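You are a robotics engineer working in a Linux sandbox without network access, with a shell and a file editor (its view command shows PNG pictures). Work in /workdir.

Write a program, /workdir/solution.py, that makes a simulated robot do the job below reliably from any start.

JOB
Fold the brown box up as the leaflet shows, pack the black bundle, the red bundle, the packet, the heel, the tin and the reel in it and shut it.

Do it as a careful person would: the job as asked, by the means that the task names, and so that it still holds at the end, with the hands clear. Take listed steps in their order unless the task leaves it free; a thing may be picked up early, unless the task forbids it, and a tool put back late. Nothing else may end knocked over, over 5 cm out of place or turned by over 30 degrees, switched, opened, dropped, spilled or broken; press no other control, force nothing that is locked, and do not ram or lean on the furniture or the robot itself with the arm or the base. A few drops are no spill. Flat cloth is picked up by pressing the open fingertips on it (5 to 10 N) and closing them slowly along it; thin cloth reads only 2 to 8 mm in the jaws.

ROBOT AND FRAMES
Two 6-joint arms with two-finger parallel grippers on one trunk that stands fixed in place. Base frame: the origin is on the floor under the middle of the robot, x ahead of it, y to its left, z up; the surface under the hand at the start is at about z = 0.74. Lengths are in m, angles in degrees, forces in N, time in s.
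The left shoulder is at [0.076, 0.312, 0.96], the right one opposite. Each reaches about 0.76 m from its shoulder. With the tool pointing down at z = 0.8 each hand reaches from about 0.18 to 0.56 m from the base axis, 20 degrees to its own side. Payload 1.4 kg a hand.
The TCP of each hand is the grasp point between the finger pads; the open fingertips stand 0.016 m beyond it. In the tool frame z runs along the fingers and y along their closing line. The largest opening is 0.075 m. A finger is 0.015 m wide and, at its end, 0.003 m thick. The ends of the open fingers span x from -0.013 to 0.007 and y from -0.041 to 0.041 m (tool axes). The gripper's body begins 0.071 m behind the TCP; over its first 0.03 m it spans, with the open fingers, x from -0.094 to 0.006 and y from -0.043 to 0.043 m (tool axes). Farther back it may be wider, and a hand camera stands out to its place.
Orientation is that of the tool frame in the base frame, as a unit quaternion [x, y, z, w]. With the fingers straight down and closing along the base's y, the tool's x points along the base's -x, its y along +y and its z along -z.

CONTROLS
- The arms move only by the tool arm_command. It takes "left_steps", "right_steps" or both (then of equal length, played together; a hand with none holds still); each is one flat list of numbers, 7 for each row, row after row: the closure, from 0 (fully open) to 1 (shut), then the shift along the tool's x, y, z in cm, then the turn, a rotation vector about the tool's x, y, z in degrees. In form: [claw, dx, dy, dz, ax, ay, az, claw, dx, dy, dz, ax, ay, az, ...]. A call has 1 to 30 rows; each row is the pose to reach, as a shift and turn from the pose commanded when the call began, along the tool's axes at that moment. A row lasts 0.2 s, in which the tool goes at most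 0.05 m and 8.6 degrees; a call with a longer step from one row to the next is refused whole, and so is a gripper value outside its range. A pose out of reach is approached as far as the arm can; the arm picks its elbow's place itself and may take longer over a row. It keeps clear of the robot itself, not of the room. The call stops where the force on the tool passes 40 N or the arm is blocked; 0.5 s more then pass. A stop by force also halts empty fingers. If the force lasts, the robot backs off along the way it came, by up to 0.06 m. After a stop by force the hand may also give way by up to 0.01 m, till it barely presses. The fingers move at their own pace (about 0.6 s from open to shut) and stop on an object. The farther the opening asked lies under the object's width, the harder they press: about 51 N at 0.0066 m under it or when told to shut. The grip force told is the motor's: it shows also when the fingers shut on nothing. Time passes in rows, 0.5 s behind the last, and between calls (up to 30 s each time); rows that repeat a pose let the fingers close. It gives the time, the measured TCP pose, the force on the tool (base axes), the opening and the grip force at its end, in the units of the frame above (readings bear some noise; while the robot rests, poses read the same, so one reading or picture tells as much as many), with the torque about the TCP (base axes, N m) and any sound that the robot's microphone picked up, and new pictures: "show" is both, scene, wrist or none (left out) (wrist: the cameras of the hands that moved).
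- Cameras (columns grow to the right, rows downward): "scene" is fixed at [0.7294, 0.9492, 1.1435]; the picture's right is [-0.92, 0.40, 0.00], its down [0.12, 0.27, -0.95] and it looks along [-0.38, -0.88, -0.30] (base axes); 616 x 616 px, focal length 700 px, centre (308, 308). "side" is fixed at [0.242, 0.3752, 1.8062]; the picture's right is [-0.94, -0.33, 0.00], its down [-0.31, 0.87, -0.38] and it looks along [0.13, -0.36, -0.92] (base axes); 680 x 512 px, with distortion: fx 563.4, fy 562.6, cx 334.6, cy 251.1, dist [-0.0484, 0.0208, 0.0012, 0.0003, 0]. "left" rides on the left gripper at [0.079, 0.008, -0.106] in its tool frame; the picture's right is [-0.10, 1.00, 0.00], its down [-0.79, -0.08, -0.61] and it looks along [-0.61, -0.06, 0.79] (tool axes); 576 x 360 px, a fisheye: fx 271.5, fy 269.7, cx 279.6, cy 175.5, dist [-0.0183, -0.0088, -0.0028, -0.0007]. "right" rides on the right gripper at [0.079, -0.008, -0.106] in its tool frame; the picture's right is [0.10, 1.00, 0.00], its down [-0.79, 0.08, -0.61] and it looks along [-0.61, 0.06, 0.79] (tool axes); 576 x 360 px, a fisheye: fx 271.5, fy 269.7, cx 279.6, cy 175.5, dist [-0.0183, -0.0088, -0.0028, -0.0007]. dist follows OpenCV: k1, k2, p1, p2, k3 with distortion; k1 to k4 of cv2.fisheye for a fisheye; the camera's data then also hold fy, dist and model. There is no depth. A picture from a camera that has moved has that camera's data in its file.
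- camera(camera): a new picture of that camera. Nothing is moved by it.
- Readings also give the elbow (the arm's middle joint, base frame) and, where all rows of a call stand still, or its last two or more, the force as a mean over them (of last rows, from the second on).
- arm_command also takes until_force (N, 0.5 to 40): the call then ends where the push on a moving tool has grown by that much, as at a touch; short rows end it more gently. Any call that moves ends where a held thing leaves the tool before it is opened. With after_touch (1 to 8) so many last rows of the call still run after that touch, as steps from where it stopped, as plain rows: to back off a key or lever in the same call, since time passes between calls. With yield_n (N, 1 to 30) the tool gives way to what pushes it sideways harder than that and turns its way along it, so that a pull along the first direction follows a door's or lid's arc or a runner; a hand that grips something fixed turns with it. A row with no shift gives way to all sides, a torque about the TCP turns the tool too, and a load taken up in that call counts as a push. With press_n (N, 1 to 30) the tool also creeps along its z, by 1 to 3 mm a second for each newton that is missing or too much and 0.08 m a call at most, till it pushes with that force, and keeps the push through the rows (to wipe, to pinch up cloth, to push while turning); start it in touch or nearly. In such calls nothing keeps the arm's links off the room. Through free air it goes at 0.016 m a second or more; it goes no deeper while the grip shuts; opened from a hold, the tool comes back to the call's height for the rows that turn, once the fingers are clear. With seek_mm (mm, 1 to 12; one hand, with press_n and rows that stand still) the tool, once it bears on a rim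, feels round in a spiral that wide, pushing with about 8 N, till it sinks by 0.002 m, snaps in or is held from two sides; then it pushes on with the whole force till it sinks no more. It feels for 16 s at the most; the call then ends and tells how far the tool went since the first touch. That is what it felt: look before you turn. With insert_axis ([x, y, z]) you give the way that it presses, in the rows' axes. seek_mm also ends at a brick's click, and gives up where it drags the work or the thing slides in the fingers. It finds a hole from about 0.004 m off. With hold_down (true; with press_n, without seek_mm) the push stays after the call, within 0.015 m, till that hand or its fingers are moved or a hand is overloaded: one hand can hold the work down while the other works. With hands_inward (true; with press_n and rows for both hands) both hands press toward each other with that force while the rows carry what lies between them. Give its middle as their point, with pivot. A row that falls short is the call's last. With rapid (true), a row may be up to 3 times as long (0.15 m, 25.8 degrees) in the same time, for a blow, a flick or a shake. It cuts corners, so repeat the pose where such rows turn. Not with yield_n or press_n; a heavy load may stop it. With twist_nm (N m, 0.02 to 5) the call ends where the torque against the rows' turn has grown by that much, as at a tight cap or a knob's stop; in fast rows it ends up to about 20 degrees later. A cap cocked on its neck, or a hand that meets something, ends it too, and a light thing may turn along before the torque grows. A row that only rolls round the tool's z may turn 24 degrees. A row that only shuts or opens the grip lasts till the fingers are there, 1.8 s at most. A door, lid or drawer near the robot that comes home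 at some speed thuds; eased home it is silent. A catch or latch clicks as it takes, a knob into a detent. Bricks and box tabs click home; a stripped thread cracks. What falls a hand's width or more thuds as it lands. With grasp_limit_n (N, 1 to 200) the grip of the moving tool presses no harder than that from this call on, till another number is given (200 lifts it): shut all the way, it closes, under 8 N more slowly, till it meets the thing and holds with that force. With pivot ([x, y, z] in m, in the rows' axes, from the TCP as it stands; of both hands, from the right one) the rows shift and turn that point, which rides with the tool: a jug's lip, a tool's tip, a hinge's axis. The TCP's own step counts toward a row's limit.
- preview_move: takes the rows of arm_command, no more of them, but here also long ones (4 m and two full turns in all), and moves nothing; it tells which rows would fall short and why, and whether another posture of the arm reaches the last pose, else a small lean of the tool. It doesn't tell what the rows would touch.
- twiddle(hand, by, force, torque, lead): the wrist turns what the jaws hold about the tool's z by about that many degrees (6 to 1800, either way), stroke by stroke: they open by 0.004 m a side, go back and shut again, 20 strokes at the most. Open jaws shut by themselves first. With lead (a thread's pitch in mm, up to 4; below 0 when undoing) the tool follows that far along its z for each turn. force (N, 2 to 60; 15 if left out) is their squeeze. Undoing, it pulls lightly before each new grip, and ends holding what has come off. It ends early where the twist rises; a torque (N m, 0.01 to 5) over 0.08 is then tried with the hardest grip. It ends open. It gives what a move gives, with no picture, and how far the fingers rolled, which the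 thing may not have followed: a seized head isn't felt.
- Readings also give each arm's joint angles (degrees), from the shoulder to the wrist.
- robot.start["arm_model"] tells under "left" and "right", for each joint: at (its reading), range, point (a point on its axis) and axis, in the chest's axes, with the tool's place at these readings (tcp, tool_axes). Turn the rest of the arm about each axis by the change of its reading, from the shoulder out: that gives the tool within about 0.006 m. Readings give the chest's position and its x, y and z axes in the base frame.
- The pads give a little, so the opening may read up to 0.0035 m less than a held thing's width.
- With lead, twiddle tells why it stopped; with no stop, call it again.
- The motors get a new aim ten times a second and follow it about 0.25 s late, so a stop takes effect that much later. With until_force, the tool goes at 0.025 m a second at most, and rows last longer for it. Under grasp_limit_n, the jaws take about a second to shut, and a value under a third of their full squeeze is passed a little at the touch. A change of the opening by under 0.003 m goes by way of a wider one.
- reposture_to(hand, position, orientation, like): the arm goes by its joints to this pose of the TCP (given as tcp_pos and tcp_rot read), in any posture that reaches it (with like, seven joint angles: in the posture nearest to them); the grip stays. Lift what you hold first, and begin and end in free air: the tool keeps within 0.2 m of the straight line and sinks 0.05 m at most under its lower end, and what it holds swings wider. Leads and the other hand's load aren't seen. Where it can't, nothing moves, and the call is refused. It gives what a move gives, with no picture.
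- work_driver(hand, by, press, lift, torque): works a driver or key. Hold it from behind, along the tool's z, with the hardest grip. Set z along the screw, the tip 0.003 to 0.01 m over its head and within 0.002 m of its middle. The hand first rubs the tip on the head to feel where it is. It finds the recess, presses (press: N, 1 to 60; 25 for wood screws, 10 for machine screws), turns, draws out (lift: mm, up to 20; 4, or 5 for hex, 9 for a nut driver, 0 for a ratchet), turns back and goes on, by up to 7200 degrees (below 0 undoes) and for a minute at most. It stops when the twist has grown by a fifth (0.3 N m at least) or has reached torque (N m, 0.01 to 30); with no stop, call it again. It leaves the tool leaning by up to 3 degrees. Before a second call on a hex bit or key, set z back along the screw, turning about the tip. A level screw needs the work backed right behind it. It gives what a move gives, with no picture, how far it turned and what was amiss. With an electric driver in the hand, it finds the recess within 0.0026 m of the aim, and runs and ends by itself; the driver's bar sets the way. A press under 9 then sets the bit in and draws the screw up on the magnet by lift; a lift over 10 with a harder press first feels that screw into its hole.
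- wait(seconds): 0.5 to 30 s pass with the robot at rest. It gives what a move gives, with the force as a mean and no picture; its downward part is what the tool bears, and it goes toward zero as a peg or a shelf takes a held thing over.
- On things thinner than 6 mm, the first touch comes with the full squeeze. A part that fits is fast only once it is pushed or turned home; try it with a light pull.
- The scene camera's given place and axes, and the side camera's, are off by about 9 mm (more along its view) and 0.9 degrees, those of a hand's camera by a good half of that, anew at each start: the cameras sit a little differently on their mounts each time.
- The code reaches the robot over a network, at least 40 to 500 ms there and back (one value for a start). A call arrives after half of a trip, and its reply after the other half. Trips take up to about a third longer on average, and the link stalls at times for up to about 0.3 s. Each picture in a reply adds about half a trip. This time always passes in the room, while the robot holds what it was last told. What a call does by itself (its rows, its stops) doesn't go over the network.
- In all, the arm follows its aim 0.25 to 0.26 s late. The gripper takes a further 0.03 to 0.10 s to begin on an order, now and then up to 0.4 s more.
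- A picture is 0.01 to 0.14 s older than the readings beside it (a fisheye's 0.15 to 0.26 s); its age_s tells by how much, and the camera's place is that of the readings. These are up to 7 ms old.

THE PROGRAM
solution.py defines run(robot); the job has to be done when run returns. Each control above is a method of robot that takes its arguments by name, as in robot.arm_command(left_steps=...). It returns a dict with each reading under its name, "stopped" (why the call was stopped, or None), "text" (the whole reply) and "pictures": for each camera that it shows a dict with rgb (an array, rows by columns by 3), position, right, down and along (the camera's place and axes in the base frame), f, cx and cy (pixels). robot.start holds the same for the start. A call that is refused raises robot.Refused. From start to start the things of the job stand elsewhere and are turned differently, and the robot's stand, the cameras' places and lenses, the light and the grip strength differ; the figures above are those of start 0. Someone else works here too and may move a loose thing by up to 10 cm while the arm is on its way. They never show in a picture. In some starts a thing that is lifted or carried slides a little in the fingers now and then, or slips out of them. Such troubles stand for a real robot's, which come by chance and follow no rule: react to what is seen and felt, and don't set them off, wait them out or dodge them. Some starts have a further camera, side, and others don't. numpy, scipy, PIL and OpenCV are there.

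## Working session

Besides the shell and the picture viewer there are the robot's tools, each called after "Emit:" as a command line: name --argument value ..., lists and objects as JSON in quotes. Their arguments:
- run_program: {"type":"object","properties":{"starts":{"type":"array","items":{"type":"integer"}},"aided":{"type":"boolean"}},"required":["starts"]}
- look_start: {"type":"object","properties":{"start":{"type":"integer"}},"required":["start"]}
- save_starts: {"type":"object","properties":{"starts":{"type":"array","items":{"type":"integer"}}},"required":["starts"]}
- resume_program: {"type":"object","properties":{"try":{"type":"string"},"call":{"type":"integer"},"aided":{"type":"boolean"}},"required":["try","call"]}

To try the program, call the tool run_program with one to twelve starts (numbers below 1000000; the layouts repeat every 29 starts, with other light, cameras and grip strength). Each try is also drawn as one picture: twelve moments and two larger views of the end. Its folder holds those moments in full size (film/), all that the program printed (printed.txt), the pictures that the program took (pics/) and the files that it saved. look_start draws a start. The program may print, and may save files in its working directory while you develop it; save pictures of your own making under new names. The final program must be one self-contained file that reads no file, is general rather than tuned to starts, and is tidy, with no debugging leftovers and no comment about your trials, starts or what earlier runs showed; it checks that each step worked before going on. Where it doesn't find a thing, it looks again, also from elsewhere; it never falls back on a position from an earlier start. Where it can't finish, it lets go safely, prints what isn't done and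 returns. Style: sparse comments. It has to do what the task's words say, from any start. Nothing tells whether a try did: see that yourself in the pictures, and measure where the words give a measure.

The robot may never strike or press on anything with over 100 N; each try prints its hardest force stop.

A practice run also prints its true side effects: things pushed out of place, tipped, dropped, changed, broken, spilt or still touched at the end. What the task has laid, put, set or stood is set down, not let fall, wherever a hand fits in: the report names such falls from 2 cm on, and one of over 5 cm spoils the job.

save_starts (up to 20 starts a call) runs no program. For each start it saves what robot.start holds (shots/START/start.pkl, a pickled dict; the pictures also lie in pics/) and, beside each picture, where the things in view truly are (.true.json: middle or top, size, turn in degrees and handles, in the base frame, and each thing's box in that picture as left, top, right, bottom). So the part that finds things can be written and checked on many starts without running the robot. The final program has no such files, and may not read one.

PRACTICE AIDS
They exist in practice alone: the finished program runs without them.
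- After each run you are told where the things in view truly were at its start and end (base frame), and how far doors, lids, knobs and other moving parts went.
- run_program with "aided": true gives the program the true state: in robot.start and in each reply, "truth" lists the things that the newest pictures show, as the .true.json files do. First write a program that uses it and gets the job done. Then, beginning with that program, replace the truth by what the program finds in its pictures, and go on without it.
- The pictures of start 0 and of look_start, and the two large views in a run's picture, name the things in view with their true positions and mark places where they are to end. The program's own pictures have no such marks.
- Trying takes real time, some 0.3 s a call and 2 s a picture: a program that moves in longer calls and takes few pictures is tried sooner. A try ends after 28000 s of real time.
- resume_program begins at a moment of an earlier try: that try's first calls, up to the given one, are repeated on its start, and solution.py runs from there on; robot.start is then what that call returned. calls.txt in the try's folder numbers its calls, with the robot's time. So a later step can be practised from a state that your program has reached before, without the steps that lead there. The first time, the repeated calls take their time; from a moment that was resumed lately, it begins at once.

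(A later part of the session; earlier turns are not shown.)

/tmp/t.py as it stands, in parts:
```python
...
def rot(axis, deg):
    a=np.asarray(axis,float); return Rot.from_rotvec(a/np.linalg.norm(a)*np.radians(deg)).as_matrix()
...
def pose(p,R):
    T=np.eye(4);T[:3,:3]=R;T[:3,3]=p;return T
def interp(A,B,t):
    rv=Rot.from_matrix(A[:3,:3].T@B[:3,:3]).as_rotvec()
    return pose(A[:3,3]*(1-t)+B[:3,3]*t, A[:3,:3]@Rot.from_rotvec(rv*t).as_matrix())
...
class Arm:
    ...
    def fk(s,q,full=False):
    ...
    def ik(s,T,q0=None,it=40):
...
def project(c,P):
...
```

```bash
cd /workdir
cat > dev/fit0.py <<'E'
HALF=[(-181.4,0),(-181.4,43),(-184.5,45),(-184.5,75),(-181.4,77),(-181.4,100.5),(-134.8,102),(-128.2,102),(-128.2,106),(-132.5,109),(-132.5,145),(-112,154.5),(-76,154.5),(-76,155.7),(76,155.7),(76,154.5),(112,154.5),(131,145),(131,109),(130,102),(140,116),(158,131),(181.5,143.5),(256,143.5),(270,102),(277,102),(277,96.5),(319,85),(319,0)]
def outline_pts(half,step=5):
    P=np.array(half+[(x,-y) for x,y in half[-2:0:-1]],float);pts=[];nr=[];ids=[]
    for i in range(len(P)):
        a,b=P[i],P[(i+1)%len(P)];L=np.linalg.norm(b-a)
        if L<11: continue
        t=(b-a)/L;n=np.array([-t[1],t[0]])
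        for s in np.linspace(3,L-3,max(2,int(L/step))):
            pts.append(a+t*s);nr.append(n);ids.append(i if i<len(half)-1 else 2*len(half)-3-i)
    return np.array(pts)/1000,np.array(nr),np.array(ids)
def cam_T(c): return pose(c['position'],Rot.from_matrix(np.array([c['right'],c['down'],c['along']]).T).as_matrix())
def with_T(c,T): return dict(c,position=T[:3,3],right=T[:3,0],down=T[:3,1],along=T[:3,2])
def se3(x): return pose(x[:3],cv2.Rodrigues(np.asarray(x[3:6],float))[0])
def sample(im,uv):
    uv=uv.astype(np.float32);return cv2.remap(im,uv[...,0],uv[...,1],cv2.INTER_LINEAR)
def fit_flat(c,B,T0,half=HALF,draw=False):
    im=c['rgb'].astype(np.float32);br=(im[...,0]-im[...,2]);lum=im.mean(-1)
    br=cv2.GaussianBlur(br,(0,0),0.7)
    p,n,ids=outline_pts(half);T=T0.copy()
    N=np.c_[n,0*n[:,0]]@B[:3,:3].T;P0=np.c_[p,0*p[:,0]]@B[:3,:3].T+B[:3,3]
    for rad in (30,22,14,8,5,4,4):
        cc=with_T(c,T)
        P=P0+np.outer(np.where(((T[:3,3]-P0)*N).sum(1)>0,0.0003,0.003),Z)
        uv=project(cc,P);tg=project(cc,P+np.cross(Z,N)*0.001)-uv;tg/=np.linalg.norm(tg,axis=1)[:,None]
        nn=np.c_[-tg[:,1],tg[:,0]];nn*=np.sign(((project(cc,P+N*0.001)-uv)*nn).sum(1))[:,None]
        s=np.arange(-rad-4,rad+4.1,0.5);Q=uv[:,None]+nn[:,None]*s[None,:,None]
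        b=sample(br,Q);l=sample(lum,Q)
        g=b[:,:-4]-b[:,4:];g=g[:,6:-6];k=g.argmax(1);i=np.arange(len(k));k=np.clip(k,1,g.shape[1]-2)
        d=s[8:-8][k]+0.25*(g[i,k-1]-g[i,k+1])/np.minimum(g[i,k-1]-2*g[i,k]+g[i,k+1],-1e-3)
        kk=k+8;li,lo=l[i,kk-7],l[i,kk+7]
        ok=(g[i,k]>12)&(lo>0.9*li)&(b[i,kk-7]>0.2*li)&(np.abs(d)<rad)&(uv[:,0]>5)&(uv[:,0]<im.shape[1]-5)&(uv[:,1]>5)&(uv[:,1]<im.shape[0]-5)
        tgt=uv+nn*d[:,None]
        for it in range(4):
            f=lambda x:((project(with_T(c,T@se3(x)),P[ok])-tgt[ok])*nn[ok]).sum(1)
            r=f(np.zeros(6));J=np.array([(f(e*1e-5)-r)/1e-5 for e in np.eye(6)]).T
            w=1/(1+(r/max(0.6,rad/4))**2);H=J.T@(J*w[:,None])+np.diag([1e3]*3+[50]*3)
            T=T@se3(-np.linalg.solve(H,J.T@(w*r)))
    sc=np.abs(((project(with_T(c,T),P+N*0.001)-project(with_T(c,T),P))*nn).sum(1))
    if draw:
        o=cv2.resize(c['rgb'],None,fx=2,fy=2)
        for q,g in zip(project(with_T(c,T),P),ok): cv2.circle(o,tuple(int(v) for v in q*2+.5),1,(0,255,0) if g else (255,0,0),-1)
        return o
    return T,dict(n=int((np.abs(r)<1).sum()),rms=np.median(np.abs(r)),cov=np.linalg.inv(H),ids=ids[ok],res=-r/sc[ok],p=p[ok],nr=n[ok])
E
cat dev/lib0.py dev/kin.py dev/cam.py dev/fit0.py > /tmp/t.py; cat >> /tmp/t.py <<'E'
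np.set_printoptions(precision=1)
K=[0,1,3,4,5,6];ALL=[];res={}
for run,B in (('005_start10',pose([0.3917,0.0402,0.74],rot(Z,-0.2))),('005_start18',pose([0.401,0.035,0.74],rot(Z,0)))):
  S=pickle.load(open(f'/workdir/runs/{run}/snaps.pkl','rb'))
  for r in S[1:]:
    if not r.get('pictures'): continue
    h=r['h'];c=r['pictures'][h];T0=cam_T(c);M=pose(r[h+'_tcp_pos'],Rot.from_quat(r[h+'_tcp_rot']).as_matrix())
    T,i=fit_flat(c,B,T0);Mt=T@np.linalg.inv(T0)@M
    ALL.append(dict(run=run,h=h,q=np.array(r[h+'_joint angles'])[K],M=M,Mt=Mt,T=T,T0=T0,i=i,model=S[0]['arm_model'][h],F=r[h+'_force']))
    if i['n']>80 and i['rms']<0.4:
        for k,v,p in zip(i['ids'],i['res'],i['p']): res.setdefault(k,[]).append((v,p[0],abs(p[1])))
    if run.endswith('10') and len(ALL)%2: print(h,i['n'],'%.2f'%i['rms'],'tcp err',(Mt[:3,3]-M[:3,3])*1000,'cam',(T[:3,3]-T0[:3,3])*1000,'rot',np.degrees(Rot.from_matrix(Mt[:3,:3]@M[:3,:3].T).as_rotvec()),np.array(r[h+'_joint angles'])[K].round())
for k in sorted(res):
    v=np.array(res[k]);o=np.argsort(v[:,1] if abs(HALF[k][0]-HALF[k+1][0])>abs(HALF[k][1]-HALF[k+1][1]) else v[:,2]);v=v[o,0]
    print(HALF[k],HALF[k+1],len(v),np.array([np.median(u) for u in np.array_split(v,3)]))
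pickle.dump(ALL,open('/tmp/all.pkl','wb'))
E
python3 /tmp/t.py
```

```text
right 164 0.14 tcp err [-3.3 -1.4  7.5] cam [-4.  -3.2  5.3] rot [-0.9 -1.4  1.5] [ 31.  26. 108.  24.  98.  14.]
right 179 0.26 tcp err [6.4 4.8 5.1] cam [4.  3.9 1.6] rot [ 0.4 -2.9  0.5] [43. 26. 98. 34. 80. -8.]
right 150 0.29 tcp err [ 0.9 12.7  6.8] cam [-1.4 13.9  7.6] rot [-0.7 -1.7  0.7] [ 59.  22. 107.  42. 103. -43.]
right 123 0.27 tcp err [ 7.6 10.2  0.1] cam [ 5.7  8.5 -3.8] rot [ 0.4 -4.5  1.7] [50. 42. 73. 45. 74. -2.]
right 195 0.25 tcp err [-0.1  2.5  5.5] cam [-0.3  0.9  3.6] rot [ 0.1 -1.1  0.9] [ 49.  21. 109.  30. 105.   8.]
right 186 0.22 tcp err [-0.4 13.3  5.3] cam [-1.3 11.   3.1] rot [ 0.9 -1.4  1.2] [ 54.  25. 114.  27. 110. -38.]
right 171 0.18 tcp err [ 9.7  6.7 -1.1] cam [ 5.5  2.2 -5.7] rot [ 1.6 -3.2  1.6] [55. 50. 64. 68. 86. 16.]
right 157 0.20 tcp err [ 2.3 14.9  0.7] cam [-0.4 11.9 -2.8] rot [ 1.2 -2.6  1.2] [60. 51. 63. 61. 97. -8.]
right 140 0.26 tcp err [ 2.  -2.9  5.9] cam [-2.7 -6.8  0.6] rot [-0.6 -2.7  2.6] [ 36.  56.  55.  58. 101.  57.]
right 127 0.20 tcp err [ 1.7 12.5 -1.5] cam [-3.4 10.2 -2.9] rot [ 1.7 -4.1  0.3] [ 44.  50.  55.  74.  71. -44.]
right 157 0.19 tcp err [-2.2 -3.7  4.6] cam [-4.7 -2.4  1.3] rot [-0.8 -1.7 -0.1] [ 25.  28. 104.  32.  91.  44.]
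right 123 0.24 tcp err [ 5.4 14.  -1.1] cam [ 0.2 10.7 -5.7] rot [ 2.2 -4.1  0.5] [ 53.  47.  66.  60.  79. -19.]
right 87 0.30 tcp err [-5.4 20.1  2.4] cam [-7.7 18.5  1.8] rot [ 1.1 -1.9  1.2] [ 69.  36.  87.  46. 105. -61.]
left 212 0.31 tcp err [  2.7   1.4 -12.2] cam [ -0.3   1.7 -12.6] rot [-0.3  0.6  2.6] [ 18.  56.  57.  68.  85. -61.]
left 152 0.23 tcp err [  2.3   1.1 -12.6] cam [  2.2   0.5 -11.6] rot [0.7 0.8 0.6] [ 26.  29. 101.  43.  72. -69.]
left 119 0.12 tcp err [12.   4.5 -8.7] cam [18.6  8.7 -7.4] rot [-0.4  1.5 -3.1] [ 42.  57.  55.  43. 102. -22.]
left 108 0.44 tcp err [  5.9   3.4 -14.8] cam [ 10.7  -0.8 -12.8] rot [ 2.1  2.3 -0.4] [ 53.  20. 121.  27.  97. -64.]
left 160 0.19 tcp err [  7.7   3.7 -18.2] cam [ 12.4   1.5 -14.2] rot [ 1.9  1.7 -1.3] [ 65.  30.  94.  46. 109. -15.]
left 164 0.29 tcp err [  6.2   6.5 -14.6] cam [10.2  6.5 -8.5] rot [ 1.1  2.9 -0.7] [37. 38. 85. 34. 96. 14.]
left 105 0.24 tcp err [  3.8   0.7 -14.2] cam [  3.   -0.4 -12.4] rot [ 0.9 -0.4  0.2] [ 44.  54.  52.  77.  74. -68.]
left 165 0.23 tcp err [  1.7   4.2 -15.5] cam [  3.7   2.8 -14.1] rot [0.1 2.  1.9] [ 39.  48.  67.  66. 100. -27.]
left 158 0.26 tcp err [  5.9  -3.3 -10.2] cam [ 6.3 -3.8 -9.7] rot [-0.8  1.   1.6] [17. 59. 42. 78. 87. -8.]
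left 132 0.18 tcp err [  0.4   9.1 -14.3] cam [ 3.1 11.3 -9. ] rot [-0.1  3.4 -1.4] [ 19.  25. 110.  22. 101.  75.]
left 187 0.15 tcp err [  2.9  -1.  -13.5] cam [  7.4  -0.5 -10.5] rot [ 0.8  1.6 -1.5] [ 31.  20. 115.  22.  86. -31.]
left 163 0.26 tcp err [  7.4   8.  -13.7] cam [  9.4   9.9 -12.1] rot [ 0.4  1.3 -2.1] [ 34.  27. 101.  45.  82.  65.]
left 128 0.13 tcp err [ -0.8   1.8 -10.9] cam [ 1.3 -1.9 -6.1] rot [0.4 2.9 2.1] [ 20.  38.  89.  38.  88. -12.]
(-181.4, 0) (-181.4, 43) 619 [-0.1 -0.   0.1]
(-184.5, 45) (-184.5, 75) 431 [-0.2 -0.1 -0.3]
(-181.4, 77) (-181.4, 100.5) 306 [-0.  -0.  -0.1]
(-181.4, 100.5) (-134.8, 102) 809 [0.1 0.6 0.9]
(-132.5, 109) (-132.5, 145) 621 [2.3 2.3 1.9]
(-132.5, 145) (-112, 154.5) 373 [-0.2  0.1  0.1]
(-112, 154.5) (-76, 154.5) 692 [-0.8 -0.8 -0.9]
(-76, 155.7) (76, 155.7) 3393 [-0.   0.   0.1]
(76, 154.5) (112, 154.5) 920 [-0.6 -0.6 -0.5]
(112, 154.5) (131, 145) 544 [-0.4 -0.3 -0.4]
(131, 145) (131, 109) 873 [1.1 0.9 0.8]
(130, 102) (140, 116) 288 [-2.7 -3.  -1.5]
(140, 116) (158, 131) 553 [-0.2  0.4  0.3]
(158, 131) (181.5, 143.5) 670 [0.3 0.5 0.2]
(181.5, 143.5) (256, 143.5) 1633 [-0.1 -0.  -0. ]
(256, 143.5) (270, 102) 880 [ 0.6 -0.3 -1.1]
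(277, 96.5) (319, 85) 901 [1.1 1.  0.4]
(319, 85) (319, 0) 2000 [-0.3 -0.2 -0.3]
```

```bash
cd /workdir; python3 - <<'E'
s=open('dev/fit0.py').read()
import re
new="HALF=[(-181.4,0),(-181.4,43),(-184.3,45),(-184.3,75),(-181.4,77),(-181.4,100.4),(-134.8,103),(-128.2,103),(-128.2,106),(-134.7,109),(-134.7,144),(-114,153.7),(-76,153.7),(-76,155.7),(76,155.7),(76,153.8),(112,153.8),(131.9,144),(131.9,109),(133.5,102),(142,117),(158,131.4),(181,143.5),(257,143.5),(268.6,102),(277,102),(277,97.8),(318.7,85.3),(318.7,0)]"
s=re.sub(r"HALF=\[.*\]",new,s,count=1);open('dev/fit0.py','w').write(s)
E
sed -i 's/^    if run.endswith.*$//' /tmp/t.py; (cat dev/lib0.py dev/kin.py dev/cam.py dev/fit0.py; sed -n '/^np.set_printoptions(precision=1)/,$p' /tmp/t.py) > /tmp/t1.py; python3 /tmp/t1.py
cat dev/lib0.py dev/kin.py dev/cam.py dev/fit0.py > /tmp/t2.py; cat >> /tmp/t2.py <<'E'
from scipy.optimize import least_squares
np.set_printoptions(precision=2)
ALL=pickle.load(open('/tmp/all.pkl','rb'))
def grav(a,q):
    T,J,P=a.fk(q,True);A=J[3:].T
    ms=[(1,(P[1]+P[2])/2,1.4),(2,(P[2]+P[3])/2,1.0),(3,(P[3]+P[4])/2,0.45),(4,P[5],0.4),(5,T[:3,3]+T[:3,:3]@[-0.04,0,-0.085],0.6)]
    return np.array([sum(A[j]@np.cross(c-P[j],[0,0,-9.81*m]) for k,c,m in ms if k>=j) for j in range(6)])
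for run in ('005_start10','005_start18'):
  for h in ('right','left'):
    D=[d for d in ALL if d['run']==run and d['h']==h];a=Arm(D[0]['model'])
    for i,d in enumerate(D):
        d['g']=grav(a,d['q']);d['dir']=np.sign(d['q']-D[i-1]['q']) if i else np.zeros(6)
    D=[d for d in D if d['i']['n']>80 and d['i']['rms']<0.4]
    def res(x,use):
        x=x*use;out=[]
        for d in D:
            q=d['q']+x[:6]+x[12:18]*d['g']+x[18:24]*d['dir']+x[30:36]*np.tanh(d['g']/0.1)+x[36:42]*(d['q']-np.array([40,40,80,50,90,0]))/50
            M=se3(x[24:30]*[.001,.001,.001,.0175,.0175,.0175])@a.fk(q)@np.linalg.inv(a.fk(d['q']))@d['M']
            T=M@np.linalg.inv(d['M'])@d['T0']@se3(x[6:12]*[.001,.001,.001,.0175,.0175,.0175])
            E=T@np.linalg.inv(d['T0'])@d['M']
            out.append(np.r_[(E[:3,3]-d['Mt'][:3,3])*1000,Rot.from_matrix(E[:3,:3]@d['Mt'][:3,:3].T).as_rotvec()*57.3*2])
        return np.r_[np.ravel(out),x/np.repeat([3,1,1,1,1,1,1],6)/np.r_[[1]*6,3,3,3,.5,.5,.5,[1]*12,3,3,3,.5,.5,.5,[1]*12]*0.7]
    for name,u in (('off',[1,1,0,0,0,0,0]),('+grav',[1,1,1,0,0,0,0]),('+dir',[1,1,1,1,0,0,0]),('+base',[1,1,1,1,1,0,0]),('all',[1]*7)):
        use=np.repeat(u,6);r=least_squares(res,np.zeros(42),args=(use,));e=r.fun[:-42].reshape(-1,6)
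        print(run,h,name,len(D),e.std(0))
        if name=='+dir': print('   ',r.x[:6],r.x[6:12],r.x[12:18],r.x[18:24])
E
python3 /tmp/t2.py
```

```text
(-181.4, 0) (-181.4, 43) 634 [-0.1 -0.   0.1]
(-184.3, 45) (-184.3, 75) 455 [ 0.   0.1 -0. ]
(-181.4, 77) (-181.4, 100.4) 321 [ 0.  -0.  -0.1]
(-181.4, 100.4) (-134.8, 103) 866 [0.1 0.2 0.2]
(-134.7, 109) (-134.7, 144) 665 [0.3 0.2 0.1]
(-134.7, 144) (-114, 153.7) 396 [-0.2  0.   0.2]
(-114, 153.7) (-76, 153.7) 715 [-0.1 -0.2 -0.3]
(-76, 155.7) (76, 155.7) 3435 [-0.1 -0.1 -0. ]
(76, 153.8) (112, 153.8) 938 [-0.   0.   0.1]
(112, 153.8) (131.9, 144) 556 [0.3 0.2 0.1]
(131.9, 144) (131.9, 109) 893 [0.4 0.5 0.3]
(133.5, 102) (142, 117) 319 [-1.2 -0.9 -0.3]
(142, 117) (158, 131.4) 564 [ 0.3  0.3 -0. ]
(158, 131.4) (181, 143.5) 685 [-0.2  0.1 -0.1]
(181, 143.5) (257, 143.5) 1785 [-0.2 -0.1 -0.1]
(257, 143.5) (268.6, 102) 896 [ 1.5 -0.  -1.5]
(277, 97.8) (318.7, 85.3) 910 [0.1 0.2 0.1]
(318.7, 85.3) (318.7, 0) 1997 [-0.1 -0.1 -0.2]
005_start10 right off 26 [2.28 2.84 1.64 1.2  1.61 1.57]
005_start10 right +grav 26 [2.2  2.8  1.6  1.19 1.24 1.59]
005_start10 right +dir 26 [1.75 2.33 1.61 0.91 1.04 0.82]
    [ 1.26 -1.33  3.38 -3.36  1.34 -0.96] [-4.87  6.81  1.55 -0.35 -0.58 -0.1 ] [-0.    0.05 -0.31  1.72  0.75 -0.01] [ 0.03  0.15  0.18 -0.33 -0.46 -0.75]
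005_start10 right +base 26 [1.69 1.48 1.01 0.66 0.77 0.87]
005_start10 right all 26 [1.66 1.17 0.94 0.76 0.65 0.71]
005_start10 left off 26 [3.05 2.8  2.47 1.57 1.89 2.77]
005_start10 left +grav 26 [2.97 2.75 1.7  1.12 1.51 2.76]
005_start10 left +dir 26 [2.19 1.97 1.5  1.01 1.03 1.93]
    [-1.31  2.59  2.08  0.92 -1.18 -1.18] [-0.5  -0.16  8.47  0.28  0.34  0.39] [ 0.   -0.11 -0.6   0.27  0.24 -0.04] [-0.17 -0.14 -0.08 -0.59 -0.58 -1.06]
005_start10 left +base 26 [1.95 1.7  1.02 0.86 1.07 1.85]
005_start10 left all 26 [1.87 1.64 1.04 0.87 0.96 1.83]
005_start18 right off 26 [2.99 3.65 1.82 1.76 2.2  2.11]
005_start18 right +grav 26 [2.58 3.75 1.66 1.46 1.41 2.08]
005_start18 right +dir 26 [2.1  3.27 1.46 1.29 0.85 1.17]
    [-1.58  3.38  0.7   2.05 -0.01 -1.59] [ 4.66  0.79 -3.96  0.35  0.58 -0.04] [-0.   -0.16 -0.48  1.96  0.93 -0.32] [-0.21  0.12  0.21 -0.34 -0.42 -0.89]
005_start18 right +base 26 [1.78 1.54 0.9  0.75 0.96 1.  ]
005_start18 right all 26 [1.75 1.41 0.89 0.82 0.81 0.91]
005_start18 left off 26 [3.52 4.58 3.03 1.66 1.66 2.14]
005_start18 left +grav 26 [2.94 4.46 2.26 1.36 1.34 2.11]
005_start18 left +dir 26 [2.49 3.21 1.99 1.24 1.1  1.71]
    [-0.21  5.7  -1.97  4.59  2.62 -4.57] [1.34 3.1  9.27 0.3  0.02 0.16] [ 0.   -0.19 -0.65  1.16 -1.62 -0.36] [-0.37 -0.04  0.11 -0.41 -0.68 -0.75]
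005_start18 left +base 26 [1.85 1.75 1.31 0.85 0.99 1.41]
005_start18 left all 26 [1.77 1.6  1.17 0.83 0.93 1.5 ]
```

```bash
cd /workdir
cat dev/lib0.py dev/kin.py dev/cam.py dev/fit0.py > /tmp/t.py; cat >> /tmp/t.py <<'E'
np.set_printoptions(precision=2)
zs=np.arange(25,-75,-0.15);ys=np.arange(-85,85,0.15)
Yg,Zg=np.meshgrid(ys,zs);P=np.stack([0*Yg+7,Yg,Zg],-1)/1000
ims=[];mounts={'left':[],'right':[]}
for s in range(29):
    st=pickle.load(open(f'/workdir/shots/{s}/start.pkl','rb'))
    for h in ('left','right'):
        c=st['pictures'][h];M=pose(st[h+'_tcp_pos'],Rot.from_quat(st[h+'_tcp_rot']).as_matrix())
        C=np.linalg.inv(M)@cam_T(c);mounts[h].append(C)
        im=sample(c['rgb'].astype(np.float32),project(with_T(c,C),P)).max(-1)
        ims.append(im)
for h in mounts: print(h,np.mean(mounts[h],0)[:3].round(4).tolist(),np.std(mounts[h],0)[:3,3]*1000)
f=lambda im: np.clip(im/np.median(im[400:500,230:280]),1,1.8).astype(np.float32)
ref=np.median([f(i) for i in ims],0).astype(np.float32)
for it in range(2):
    out=[];Ws=[]
    for im in ims:
        W=np.eye(3,dtype=np.float32)
        try:
            for sg in (15,3):
                cc,W=cv2.findTransformECC(cv2.GaussianBlur(ref[::2,::2],(0,0),sg),cv2.GaussianBlur(f(im)[::2,::2],(0,0),sg),W,cv2.MOTION_HOMOGRAPHY,(3,30,1e-5))
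        except cv2.error: continue
        W=np.diag([2,2,1.])@W@np.diag([.5,.5,1]);Ws.append(W)
        out.append(cv2.warpPerspective(im/np.median(im[400:500,230:280]),W,im.shape[::-1],flags=cv2.INTER_LINEAR|cv2.WARP_INVERSE_MAP,borderMode=cv2.BORDER_REPLICATE))
    m=np.median(out,0);Wm=np.median(Ws,0)
    m=cv2.warpPerspective(m,Wm,im.shape[::-1],borderMode=cv2.BORDER_REPLICATE);ref=np.clip(m,1,1.8).astype(np.float32)
o=cv2.cvtColor(np.clip(m*80,0,255).astype(np.uint8),cv2.COLOR_GRAY2BGR)
for y in range(-80,81,10): cv2.line(o,(int((y+85)/.15),0),(int((y+85)/.15),700),(0,160,255),1);cv2.putText(o,str(y),(int((y+85)/.15),12),0,.4,(0,0,255))
for z in range(20,-71,-10): cv2.line(o,(0,int((25-z)/.15)),(1200,int((25-z)/.15)),(0,160,255),1);cv2.putText(o,str(z),(0,int((25-z)/.15)),0,.4,(0,0,255))
cv2.imwrite('/tmp/a.png',o)
for z in (17,16,15,14,13,12,10,5,0,-5,-10,-15,-20,-30,-40,-45,-50):
    row=m[int((25-z)/.15)];th=(1+np.median(m[int((25-z)/.15),450:650]))/2;k=np.nonzero(np.diff((row<th).astype(int)))[0];print(z,ys[k])
# stiffness
K=[0,1,3,4,5,6]
S=pickle.load(open('/workdir/runs/005_start10/snaps.pkl','rb'));a=Arm(S[0]['arm_model']['right']);E=[];Tq=[]
for r in S[1:]:
    if r['h']!='right': continue
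    q=np.array(r['right_joint angles'])[K];qc=a.ik(r['cmd'],q)[0];J=a.fk(q,True)[1]
    E.append(np.radians(qc-q));Tq.append(J.T@np.r_[r['right_force'],r['right_ft_torque']])
E=np.array(E);Tq=np.array(Tq)
for j in range(6): print(j,np.polyfit(E[:,j],Tq[:,j],1),np.corrcoef(E[:,j],Tq[:,j])[0,1])
E
python3 /tmp/t.py
```

```text
left [[-0.0973, -0.7869, -0.6094, 0.0795], [0.9953, -0.0768, -0.0596, 0.0076], [0.0001, -0.6123, 0.7906, -0.1057]] [0.53 0.53 0.19]
right [[0.0974, -0.787, -0.6092, 0.0796], [0.9952, 0.0769, 0.0597, -0.0077], [-0.0001, -0.6121, 0.7908, -0.1058]] [0.37 0.36 0.17]
17 []
16 []
15 []
14 [-39.85 -38.5   39.65  41.    41.75  42.05]
13 [-40.45 -37.6   39.5   42.35]
12 [-40.9  -37.15  39.05  42.65]
10 [-41.35 -36.4   38.6   43.1 ]
5 [-42.25 -35.05  36.65  44.15]
0 [-43.15 -33.55  35.15  44.9 ]
-5 [-44.2  -32.35  33.95  45.95]
-10 [-45.1  -31.6   32.9   46.85]
-15 [-46.6  -30.85  31.85  48.05]
-20 [-48.85 -29.95  30.95  50.3 ]
-30 [-53.2 -28.3  29.   54.5]
-40 [-57.4  -26.95  27.35  58.85]
-45 [-59.5  -26.2   26.45  60.8 ]
-50 [-61.3  -25.45  25.55  63.05]
0 [-13.98   0.01] -0.3159293788061517
1 [6.01 0.08] 0.3085880248411562
2 [-40.18   0.1 ] -0.8493003574937052
3 [12.67  0.08] 0.36250419126424305
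4 [ 0.9 -0. ] 0.11911755513635822
5 [-3.22  0.  ] -0.47197666064487
```

View /tmp/a.png

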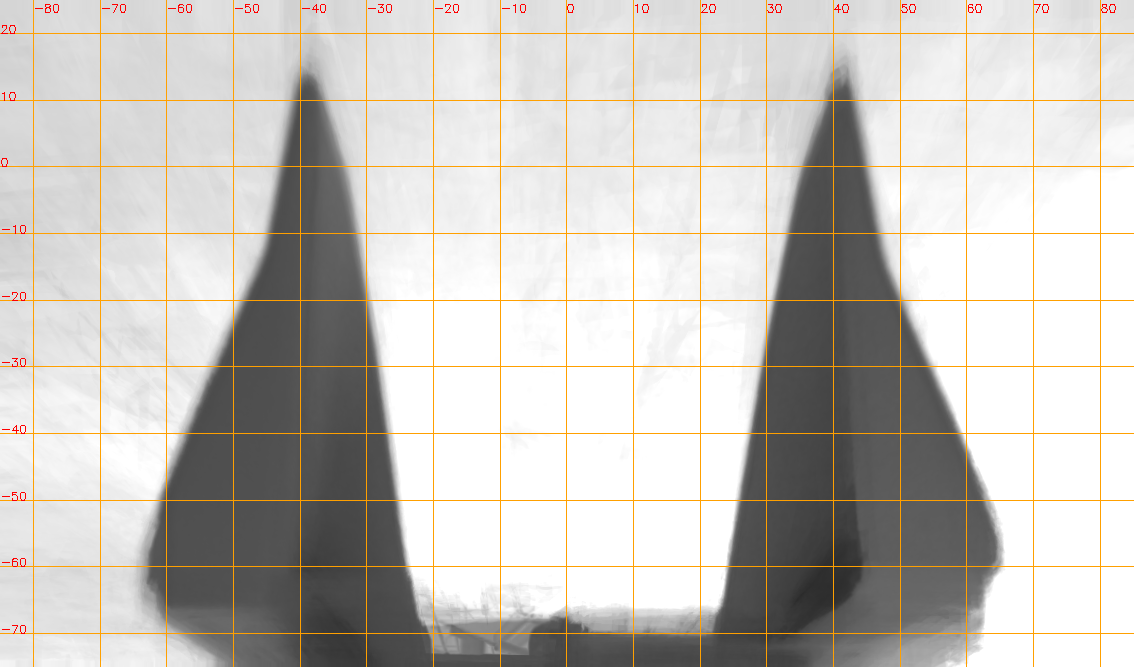

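```bash
cd /workdir
cat > dev/core.py <<'E'
import numpy as np
import cv2
from scipy.spatial.transform import Rotation as Rot
from scipy.optimize import least_squares

X, Y, Z = np.eye(3)
DOWN = np.diag([-1.0, 1.0, -1.0])
HANDS = ("left", "right")
JOINTS = [0, 1, 3, 4, 5, 6]
STICK = np.array([0.2, 1.25, 0.85, 0.85, 0.85, 0.85])   # joint friction as an angle, degrees
TIP = np.array([4.0, 0.0, 15.5])                        # shut fingertips in the tool frame


# ---- geometry (lengths in mm, angles in degrees)

def unit(v):
    v = np.asarray(v, float)
    return v / np.linalg.norm(v, axis=-1, keepdims=True)


def rot(axis, deg):
    return cv2.Rodrigues(unit(axis) * np.radians(deg))[0]


def rotvec(R):
    return np.degrees(Rot.from_matrix(R).as_rotvec())


def pose(p=(0, 0, 0), R=np.eye(3)):
    T = np.eye(4)
    T[:3, :3], T[:3, 3] = R, p
    return T


def nudge(x):
    return pose(x[:3], cv2.Rodrigues(np.radians(x[3:6]))[0])


def inv(T):
    return pose(-T[:3, :3].T @ T[:3, 3], T[:3, :3].T)


def apply(T, P):
    return np.asarray(P, float) @ T[:3, :3].T + T[:3, 3]


def blend(A, B, t):
    turn = rotvec(A[:3, :3].T @ B[:3, :3])
    return pose(A[:3, 3] * (1 - t) + B[:3, 3] * t, A[:3, :3] @ cv2.Rodrigues(np.radians(turn * t))[0])


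def apart(A, B):
    return np.linalg.norm(A[:3, 3] - B[:3, 3]), np.linalg.norm(rotvec(A[:3, :3].T @ B[:3, :3]))


def wrap(a):
    return (a + 180) % 360 - 180


# ---- cameras

class Picture:
    def __init__(self, data):
        self.rgb = data["rgb"]
        self.f = np.array([data["f"], data.get("fy", data["f"])])
        self.c = np.array([data["cx"], data["cy"]])
        self.k = np.zeros(5) if data.get("dist") is None else np.asarray(data["dist"], float)
        self.fisheye = data.get("model") == "fisheye"
        axes = np.array([data["right"], data["down"], data["along"]]).T
        self.T = pose(np.asarray(data["position"]) * 1000, Rot.from_matrix(axes).as_matrix())

    def project(self, P, T=None):
        v = apply(inv(self.T if T is None else T), P)
        xy, z, k = v[..., :2], v[..., 2:], self.k
        if self.fisheye:
            r = np.linalg.norm(xy, axis=-1, keepdims=True) + 1e-9
            t = np.minimum(np.arctan2(r, z), 1.45)
            s = t * t
            return xy / r * t * (1 + s * (k[0] + s * (k[1] + s * (k[2] + s * k[3])))) * self.f + self.c
        return self.distort(np.clip(xy / np.maximum(z, 1.0), -1.5, 1.5)) * self.f + self.c

    def distort(self, xy):
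        k, x, y = self.k, xy[..., 0], xy[..., 1]
        s = x * x + y * y
        g = 1 + s * (k[0] + s * (k[1] + s * k[4]))
        return np.stack([x * g + 2 * k[2] * x * y + k[3] * (s + 2 * x * x),
                         y * g + 2 * k[3] * x * y + k[2] * (s + 2 * y * y)], -1)

    def rays(self, px, T=None):
        seen, k = (np.asarray(px, float) - self.c) / self.f, self.k
        if self.fisheye:
            d = np.linalg.norm(seen, axis=-1, keepdims=True) + 1e-9
            t = d
            for _ in range(8):
                s = np.minimum(t, 1.45) ** 2
                t = d / (1 + s * (k[0] + s * (k[1] + s * (k[2] + s * k[3]))))
            v = np.concatenate([seen / d * np.sin(t), np.cos(t)], -1)
        else:
            xy = seen
            for _ in range(8):
                xy = xy + seen - self.distort(xy)
            v = unit(np.concatenate([xy, np.ones_like(xy[..., :1])], -1))
        return v @ (self.T if T is None else T)[:3, :3].T

    def inside(self, px, rim=4):
        h, w = self.rgb.shape[:2]
        ok = (px[..., 0] > rim) & (px[..., 0] < w - 1 - rim) & (px[..., 1] > rim) & (px[..., 1] < h - 1 - rim)
        if self.fisheye:
            ok &= np.linalg.norm((px - self.c) / self.f, axis=-1) < 1.0
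        return ok


def sample(image, px):
    px = px.astype(np.float32)
    return cv2.remap(image, px[..., 0], px[..., 1], cv2.INTER_LINEAR, borderMode=cv2.BORDER_REPLICATE)


def peak(score):
    """Sub-sample place and height of the maximum of each row."""
    rows = np.arange(len(score))
    k = np.clip(score.argmax(1), 1, score.shape[1] - 2)
    a, b, c = score[rows, k - 1], score[rows, k], score[rows, k + 1]
    return k + np.clip(0.5 * (a - c) / np.minimum(a - 2 * b + c, -1e-6), -1, 1), b


def robust_step(residual, x, sigma, scale):
    """One Gauss-Newton step on Cauchy-weighted residuals with a zero-mean prior on x."""
    r = residual(x)
    J = np.array([(residual(x + e * 1e-3) - r) / 1e-3 for e in np.eye(len(x))]).T
    w = 1 / (scale ** 2 + r ** 2)
    H = J.T @ (J * w[:, None]) + np.diag(1 / sigma ** 2)
    return x - np.linalg.solve(H, J.T @ (w * r) + x / sigma ** 2), H


FINGER_OUTER = [(7, 41.5, 12), (7, 44.0, 0), (7, 46.0, -10), (7, 47.3, -15), (7, 49.6, -20), (7, 62.1, -50)]
FINGER_INNER = [(7, 38.1, 12), (3, 38, 11.5), (-0.7, 38, 11.2), (-9.3, 38, 1.6), (-16.6, 38, -5), (-28.5, 38, -22.7),
                (-35, 38, -34)]


def fit_mount(pictures, mount):
    """Where the hand camera sits on the tool, from the outline of the open fingers."""
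    P, D, side = [], [], []
    for line, out in ((FINGER_OUTER, 1), (FINGER_INNER, -1)):
        for a, b in zip(np.array(line[:-1], float), np.array(line[1:], float)):
            for t in np.arange(0, 1, 1.5 / np.linalg.norm(b - a)):
                for s in (1, -1):
                    P.append((a + t * (b - a)) * [1, s, 1]), D.append(unit(b - a) * [1, s, 1]), side.append(s * out)
    for s in (1, -1):
        for y in (39.3, 39.7, 40.1):
            P.append([7, s * y, 14.6]), D.append(Y), side.append(-1)
    P, D, side = np.array(P), np.array(D), np.array(side)
    pic = pictures[0]
    grey = np.mean([p.rgb.max(-1) for p in pictures], 0).astype(np.float32)
    tips = np.log(cv2.GaussianBlur(grey, (0, 0), 0.6) + 20)
    x, sigma = np.zeros(6), np.array([5, 5, 5, 0.4, 0.4, 0.4])
    for reach in (30, 16, 8, 4, 3):
        px = pic.project(P, mount @ nudge(x))
        along = unit(pic.project(P + 0.1 * D, mount @ nudge(x)) - px)
        normal = np.c_[along[:, 1], -along[:, 0]] * side[:, None]
        steps = np.arange(-reach - 1, reach + 1.1, 0.5)
        line = sample(tips if reach > 4 else grey, px[:, None] + normal[:, None] * steps[:, None])
        k, _ = peak(line[:, 4:] - line[:, :-4])
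        found = px + normal * (k / 2 - reach)[:, None]
        for _ in range(5):
            x, _ = robust_step(lambda v: ((pic.project(P, mount @ nudge(v)) - found) * normal).sum(1), x, sigma,
                               max(0.7, reach / 5))
    miss = ((pic.project(P, mount @ nudge(x)) - found) * normal).sum(1)
    return mount @ nudge(x), miss, P, x


# ---- arms

class Arm:
    """Kinematics of one arm, and a fitted model of how the real tool differs from its readings."""
    SIGMA = np.r_[[2.5] * 6, [3.0] * 3, [0.7] * 3, [2.0] * 3, [0.6] * 6, [0.25] * 6]
    PLAY = np.array([-0.15, 0.0, 0.1, -0.4, -0.55, -0.85])

    def __init__(self, model, chest):
        self.at = np.array(model["at"])[JOINTS]
        self.low, self.high = np.array(model["range"])[JOINTS].T
        self.low[2] = 18
        self.points = (np.array(model["point"])[JOINTS] + chest) * 1000
        self.axes = unit(np.array(model["axis"])[JOINTS])
        self.home = pose((np.array(model["tcp"]) + chest) * 1000,
                         Rot.from_matrix(np.array(model["tool_axes"]).T).as_matrix())
        self.K = np.array([np.cross(np.eye(3), a) for a in self.axes])
        self.set_error(np.zeros(len(self.SIGMA)))

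    def set_error(self, e):
        self.error = e
        foot = pose(self.points[0])
        self.foot = foot @ nudge(e[6:12]) @ inv(foot)
        self.end = pose(e[12:15])

    def chain(self, q):
        a = np.radians(q - self.at)[:, None, None]
        turns = np.eye(3) + np.sin(a) * self.K + (1 - np.cos(a)) * (self.K @ self.K)
        R, p, points, axes = np.eye(3), np.zeros(3), np.empty((6, 3)), np.empty((6, 3))
        for i in range(6):
            points[i], axes[i] = R @ self.points[i] + p, R @ self.axes[i]
            R = R @ turns[i]
            p = points[i] - R @ self.points[i]
        return pose(p, R) @ self.home, points, axes

    def fk(self, q):
        return self.chain(q)[0]

    def jacobian(self, q):
        T, points, axes = self.chain(q)
        return T, np.vstack([np.cross(axes, T[:3, 3] - points).T, axes.T])

    def ik(self, T, q=None):
        """Joint angles for a pose, and how many degrees they keep from the joints' ends."""
        if q is None:
            d = T[:3, 3] - self.points[0]
            q = np.array([np.degrees(np.arctan2(d[1], d[0])) * self.axes[0][2], 40, 80, 40, 90, 0])
        for _ in range(25):
            M, J = self.jacobian(q)
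            miss = np.r_[T[:3, 3] - M[:3, 3], cv2.Rodrigues(T[:3, :3] @ M[:3, :3].T)[0].ravel() * 200]
            if np.abs(miss).max() < 0.02:
                q = np.r_[q[:5], wrap(q[5])]
                return q, min((q - self.low).min(), (self.high - q).min())
            J[3:] *= 200
            step = np.degrees(np.linalg.solve(J.T @ J + 10 * np.eye(6), J.T @ miss))
            q = q + step * min(1, 25 / np.abs(step).max())
            q[2] = max(q[2], 2)
        return q, -99.0

    def slip(self, q, way):
        e = self.error
        return e[:6] + e[15:21] * (q - [40, 40, 80, 50, 90, 0]) / 50 + (self.PLAY + e[21:27]) * way

    def real(self, q, way):
        return self.foot @ self.fk(q + self.slip(q, way)) @ self.end

    def solve(self, T, q=None, way=0.0):
        """Motor angles that bring the real tool to T."""
        joints, room = self.ik(inv(self.foot) @ T @ inv(self.end), q)
        q = joints - self.slip(joints, way)
        q = joints - self.slip(q, way)
        return q, room if room == -99 else min((q - self.low).min(), (self.high - q).min())
E
cat dev/core.py > /tmp/t.py; cat >> /tmp/t.py <<'E'
import pickle
np.set_printoptions(precision=2,suppress=True,linewidth=160)
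def tcp(r,h): return pose(np.array(r[h+'_tcp_pos'])*1000,Rot.from_quat(r[h+'_tcp_rot']).as_matrix())
xs=[];ms=[]
for s in range(29):
    st=pickle.load(open(f'/workdir/shots/{s}/start.pkl','rb'))
    for h in HANDS:
        p=Picture(st['pictures'][h]);m0=inv(tcp(st,h))@p.T
        m,miss,P,x=fit_mount([p],m0);xs.append(np.r_[x,np.median(np.abs(miss))]);ms.append(miss)
xs=np.array(xs);print(xs.mean(0),xs.std(0),np.sort(xs[:,6])[-8:])
mm=np.median(ms,0)
print([(tuple(P[i].round(1).tolist()),round(float(mm[i]+mm[i+1])/2,2)) for i in range(0,len(P),6)])
for run in ('005_start10','005_start18'):
  S=pickle.load(open(f'/workdir/runs/{run}/snaps.pkl','rb'))
  for h in HANDS:
    ps=[Picture(r['pictures'][h]) for r in S[1:] if r['h']==h and r.get('pictures')]
    m0=inv(tcp(S[0],h))@Picture(S[0]['pictures'][h]).T
    for sel in (ps,ps[:5],ps[5:10]):
        m,miss,P,x=fit_mount(sel,m0);print(run,h,x,np.median(np.abs(miss)).round(2),(m0@inv(m)@[0,0,15,1])[:3])
E
python3 /tmp/t.py
```

```text
[ 0.22 -0.57 -4.95 -0.51  0.04  0.01  0.26] [3.01 2.63 5.87 0.24 0.23 0.3  0.05] [0.31 0.31 0.32 0.33 0.33 0.35 0.39 0.41]
[((7.0, 41.5, 12.0), -0.53), ((7.0, 42.4, 7.6), -0.37), ((7.0, 43.3, 3.2), -0.27), ((7.0, 44.0, 0.0), -0.18), ((7.0, 44.9, -4.4), -0.07), ((7.0, 45.8, -8.8), 0.04), ((7.0, 46.8, -12.9), 0.28), ((7.0, 47.9, -16.4), 0.16), ((7.0, 49.6, -20.0), 0.29), ((7.0, 51.3, -24.2), 0.26), ((7.0, 53.1, -28.3), 0.19), ((7.0, 54.8, -32.5), 0.11), ((7.0, 56.5, -36.6), 0.03), ((7.0, 58.3, -40.8), -0.04), ((7.0, 60.0, -44.9), -0.1), ((7.0, 61.7, -49.1), -0.15), ((4.0, 38.0, 11.6), 0.06), ((0.0, 38.0, 11.3), -0.06), ((-2.7, 38.0, 9.0), -0.6), ((-5.7, 38.0, 5.6), -0.65), ((-8.7, 38.0, 2.3), -0.62), ((-11.5, 38.0, -0.4), -0.41), ((-14.9, 38.0, -3.4), -0.08), ((-17.4, 38.0, -6.2), 0.17), ((-19.9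, 38.0, -10.0), 0.23), ((-22.5, 38.0, -13.7), 0.29), ((-25.0, 38.0, -17.4), 0.35), ((-27.5, 38.0, -21.2), 0.38), ((-29.2, 38.0, -24.0), 0.4), ((-31.5, 38.0, -27.9), 0.33), ((-33.7, 38.0, -31.8), 0.04), ((7.0, 40.1, 14.6), 2.09)]
005_start10 left [ 1.52 -2.95  6.61 -0.47 -0.02  0.28] 0.25 [ 2.79 -1.24  8.62]
005_start10 left [ 1.29 -3.1   6.59 -0.55  0.08  0.29] 0.26 [ 2.82 -1.25  8.64]
005_start10 left [ 1.56 -2.95  6.57 -0.49 -0.04  0.29] 0.26 [ 2.79 -1.25  8.67]
005_start10 right [-5.42  6.01 -5.22 -0.69 -0.02  0.29] 0.32 [ 3.63  5.06 23.77]
005_start10 right [-5.42  5.99 -5.26 -0.71 -0.02  0.29] 0.33 [ 3.63  5.06 23.81]
005_start10 right [-5.5   6.05 -5.18 -0.67  0.01  0.29] 0.33 [ 3.63  5.06 23.72]
005_start18 left [ 2.43  4.05  5.48 -0.39  0.08 -0.05] 0.3 [ 7.58 -1.88 13.66]
005_start18 left [ 2.35  4.02  5.45 -0.4   0.12 -0.03] 0.31 [ 7.58 -1.9  13.68]
005_start18 left [ 2.39  4.03  5.41 -0.42  0.1  -0.06] 0.32 [ 7.59 -1.88 13.73]
005_start18 right [ 4.92 -1.42 -9.   -0.6   0.31  0.44] 0.2 [-5.85 -5.28 22.09]
005_start18 right [ 4.86 -1.42 -9.03 -0.6   0.33  0.43] 0.2 [-5.86 -5.28 22.12]
005_start18 right [ 4.73 -1.33 -8.99 -0.55  0.38  0.42] 0.21 [-5.88 -5.26 22.05]
```

```bash
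cd /workdir; cat dev/core.py > /tmp/t.py; cat >> /tmp/t.py <<'E'
import pickle
np.set_printoptions(precision=2,suppress=True,linewidth=160)
def tcp(r,h): return pose(np.array(r[h+'_tcp_pos'])*1000,Rot.from_quat(r[h+'_tcp_rot']).as_matrix())
D=[]
for s in range(29):
    st=pickle.load(open(f'/workdir/shots/{s}/start.pkl','rb'))
    for h in HANDS:
        p=Picture(st['pictures'][h]);m0=inv(tcp(st,h))@p.T
        m,miss,P,x=fit_mount([p],m0);D.append((p,m0,x,h))
xs=np.array([d[2] for d in D]);print(np.sort(xs[:,2]).round(1));print(xs[0::2].mean(0),xs[1::2].mean(0))
mu=xs.mean(0)
zs=np.arange(22,-60,-0.05);ys=np.arange(25,70,0.05);Yg,Zg=np.meshgrid(ys,zs)
xx=np.arange(15,-45,-0.05);Xg,Zg2=np.meshgrid(xx,zs)
A=[];B=[]
for p,m0,x,h in D:
    g=p.rgb.max(-1).astype(np.float32)
    for s in (1,-1):
        im=sample(g,p.project(np.stack([0*Yg+7,Yg*s,Zg],-1)[::2,::2],m0@nudge(x-mu)));d=np.median(im[500:600,150:200]);A.append(im/d)
        B.append(sample(g,p.project(np.stack([Xg,0*Xg+38*s,Zg2],-1)[::2,::2],m0@nudge(x-mu)))/d)
A=np.median(A,0);B=np.median(B,0)
for z in (16,15,14,13,12,11,10,8,6,3,0,-5,-10,-12,-15,-20,-25,-30,-40,-50):
    r=int((22-z)/.1);g=np.gradient(cv2.GaussianBlur(A,(0,0),2)[r]);gb=np.gradient(cv2.GaussianBlur(B,(0,0),2)[r])
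    print(z,'outer',ys[::2][g.argmax()].round(1),'inner app',ys[::2][g.argmin()].round(1),'x',xx[::2][gb.argmax()].round(1),A[r].min().round(2))
c=A[:150].min(1);print(zs[::2][np.gradient(c).argmin()])
E
python3 /tmp/t.py
```

```text
[-15.7 -15.5 -15.2 -14.3 -13.5 -13.3 -13.  -12.7 -12.1 -10.4 -10.2 -10.   -9.7  -9.7  -9.1  -9.1  -8.8  -8.8  -8.8  -8.4  -8.2  -7.3  -6.9  -6.9  -6.7  -5.6
  -5.4  -5.2  -5.2  -5.   -4.4  -4.4  -4.4  -4.3  -3.   -2.7  -2.4  -2.3  -2.   -1.7  -1.4  -0.5  -0.4  -0.2  -0.1  -0.1   0.2   0.2   1.    1.5   2.2   2.4
   3.    3.4   5.5   5.6   6.1   6.7]
[ 0.67 -0.88 -2.45 -0.51 -0.15 -0.04] [-0.22 -0.26 -7.46 -0.51  0.23  0.06]
16 outer 40.4 inner app 39.2 x -7.1 2.48
15 outer 40.5 inner app 38.8 x -5.6 2.22
14 outer 40.5 inner app 38.3 x -5.7 1.57
13 outer 40.5 inner app 37.0 x -5.6 1.04
12 outer 40.7 inner app 36.7 x -8.9 0.93
11 outer 41.0 inner app 36.3 x -7.6 0.93
10 outer 41.2 inner app 36.0 x -9.7 0.94
8 outer 41.5 inner app 35.3 x -12.6 0.93
6 outer 41.9 inner app 34.6 x -14.0 0.95
3 outer 42.3 inner app 33.8 x -16.5 0.95
0 outer 43.0 inner app 32.6 x -18.9 0.96
-5 outer 43.8 inner app 31.5 x -22.8 0.96
-10 outer 44.5 inner app 30.6 x -24.7 0.95
-12 outer 44.9 inner app 30.2 x -28.9 0.95
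-15 outer 46.0 inner app 29.4 x -28.8 0.95
-20 outer 48.1 inner app 29.1 x -31.9 0.94
-25 outer 50.2 inner app 28.2 x -35.6 0.94
-30 outer 52.6 inner app 27.3 x -36.3 0.95
-40 outer 56.6 inner app 26.5 x -43.5 0.89
-50 outer 60.6 inner app 25.3 x -32.8 0.84
14.399999999999892
```

```bash
cd /workdir; python3 - <<'E'
s=open('dev/core.py').read()
a=s.index('FINGER_OUTER =');b=s.index('def fit_mount')
s=s[:a]+'''FINGER_OUTER = [(7, 40.7, 12), (7, 43.0, 0), (7, 44.9, -12), (7, 48.1, -20), (7, 60.6, -50)]
FINGER_INNER = [(5, 37.5, 15.5), (-4.5, 37.5, 15.5), (-9.5, 37.5, 11), (-18, 37.5, -1), (-29, 37.5, -24)]


'''+s[b:]
s=s.replace("for y in (39.3, 39.7, 40.1):\n            P.append([7, s * y, 14.6])","for y in (38.6, 39.0, 39.4):\n            P.append([7, s * y, 14.4])")
s=s.replace("return mount @ nudge(x), miss, P, x","return mount @ nudge(x), miss, P, x, found, normal, D")
s=s.replace("TIP = np.array([4.0, 0.0, 15.5]) ","TIP = np.array([1.0, 0.0, 16.0]) ")
open('dev/core.py','w').write(s)
E
cat dev/core.py > /tmp/t.py; cat >> /tmp/t.py <<'E'
import pickle
np.set_printoptions(precision=2,suppress=True,linewidth=160)
def tcp(r,h): return pose(np.array(r[h+'_tcp_pos'])*1000,Rot.from_quat(r[h+'_tcp_rot']).as_matrix())
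S=[]
for s in range(29):
    st=pickle.load(open(f'/workdir/shots/{s}/start.pkl','rb'))
    for h in HANDS:
        p=Picture(st['pictures'][h]);S.append((p,inv(tcp(st,h))@p.T))
for it in range(2):
    R=[fit_mount([p],m0) for p,m0 in S];xs=np.array([r[3] for r in R]);mu=xs.mean(0);print(mu,xs.std(0),np.median([np.median(np.abs(r[1])) for r in R]))
    P=R[0][2];Dd=R[0][6];outer=(P[:,0]==7)&(np.abs(Dd[:,1])<0.9);inner=np.abs(P[:,1])==37.5
    Q=[]
    for (p,m0),r in zip(S,R):
        m=m0@nudge(r[3]-mu);v=p.rays(r[4],m);o=m[:3,3]
        t=np.where(inner,(P[:,1]-o[1])/v[:,1],(7-o[0])/v[:,0]);Q.append(o+v*t[:,None])
    Q=np.median(Q,0);Q[:,1]=np.abs(Q[:,1])
    from scipy.interpolate import make_lsq_spline
    q=Q[outer];q=q[np.argsort(q[:,2])];kn=[-50,-20,-12,0,12]
    A=np.array([np.interp(q[:,2],kn,e) for e in np.eye(5)]).T;y=np.linalg.lstsq(A,q[:,1],rcond=None)[0]
    FINGER_OUTER=[(7,round(float(a),1),b) for a,b in zip(y[::-1],kn[::-1])]
    q=Q[inner];u=q[:,0]+q[:,2];kn=[-53,-19,1.5,11,20.5]
    A=np.array([np.interp(u,kn,e) for e in np.eye(5)]).T;w=np.linalg.lstsq(A,q[:,0]-q[:,2],rcond=None)[0]
    FINGER_INNER=[(round(float(a+b)/2,1),37.5,round(float(a-b)/2,1)) for a,b in zip(kn[::-1],w[::-1])]
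    print(FINGER_OUTER,FINGER_INNER,Q[-6:].mean(0))
E
python3 /tmp/t.py
```

```text
[0.21 0.17 1.09 0.35 0.05 0.01] [2.93 2.49 5.82 0.26 0.13 0.29] 0.18119846097832237
[(7, 40.6, 12), (7, 42.8, 0), (7, 44.8, -12), (7, 48.0, -20), (7, 60.6, -50)] [(6.4, 37.5, 14.1), (-3.1, 37.5, 14.1), (-8.1, 37.5, 9.6), (-17.4, 37.5, -1.6), (-30.4, 37.5, -22.6)] [ 7.   38.44 10.7 ]
[ 0.16 -0.01  0.03 -0.01  0.06 -0.  ] [3.04 2.51 5.8  0.26 0.24 0.3 ] 0.11407190201801068
[(7, 40.6, 12), (7, 42.8, 0), (7, 44.9, -12), (7, 48.0, -20), (7, 60.6, -50)] [(6.6, 37.5, 13.9), (-3.1, 37.5, 14.1), (-8.0, 37.5, 9.5), (-17.4, 37.5, -1.6), (-30.5, 37.5, -22.5)] [ 7.   38.6  12.46]
```

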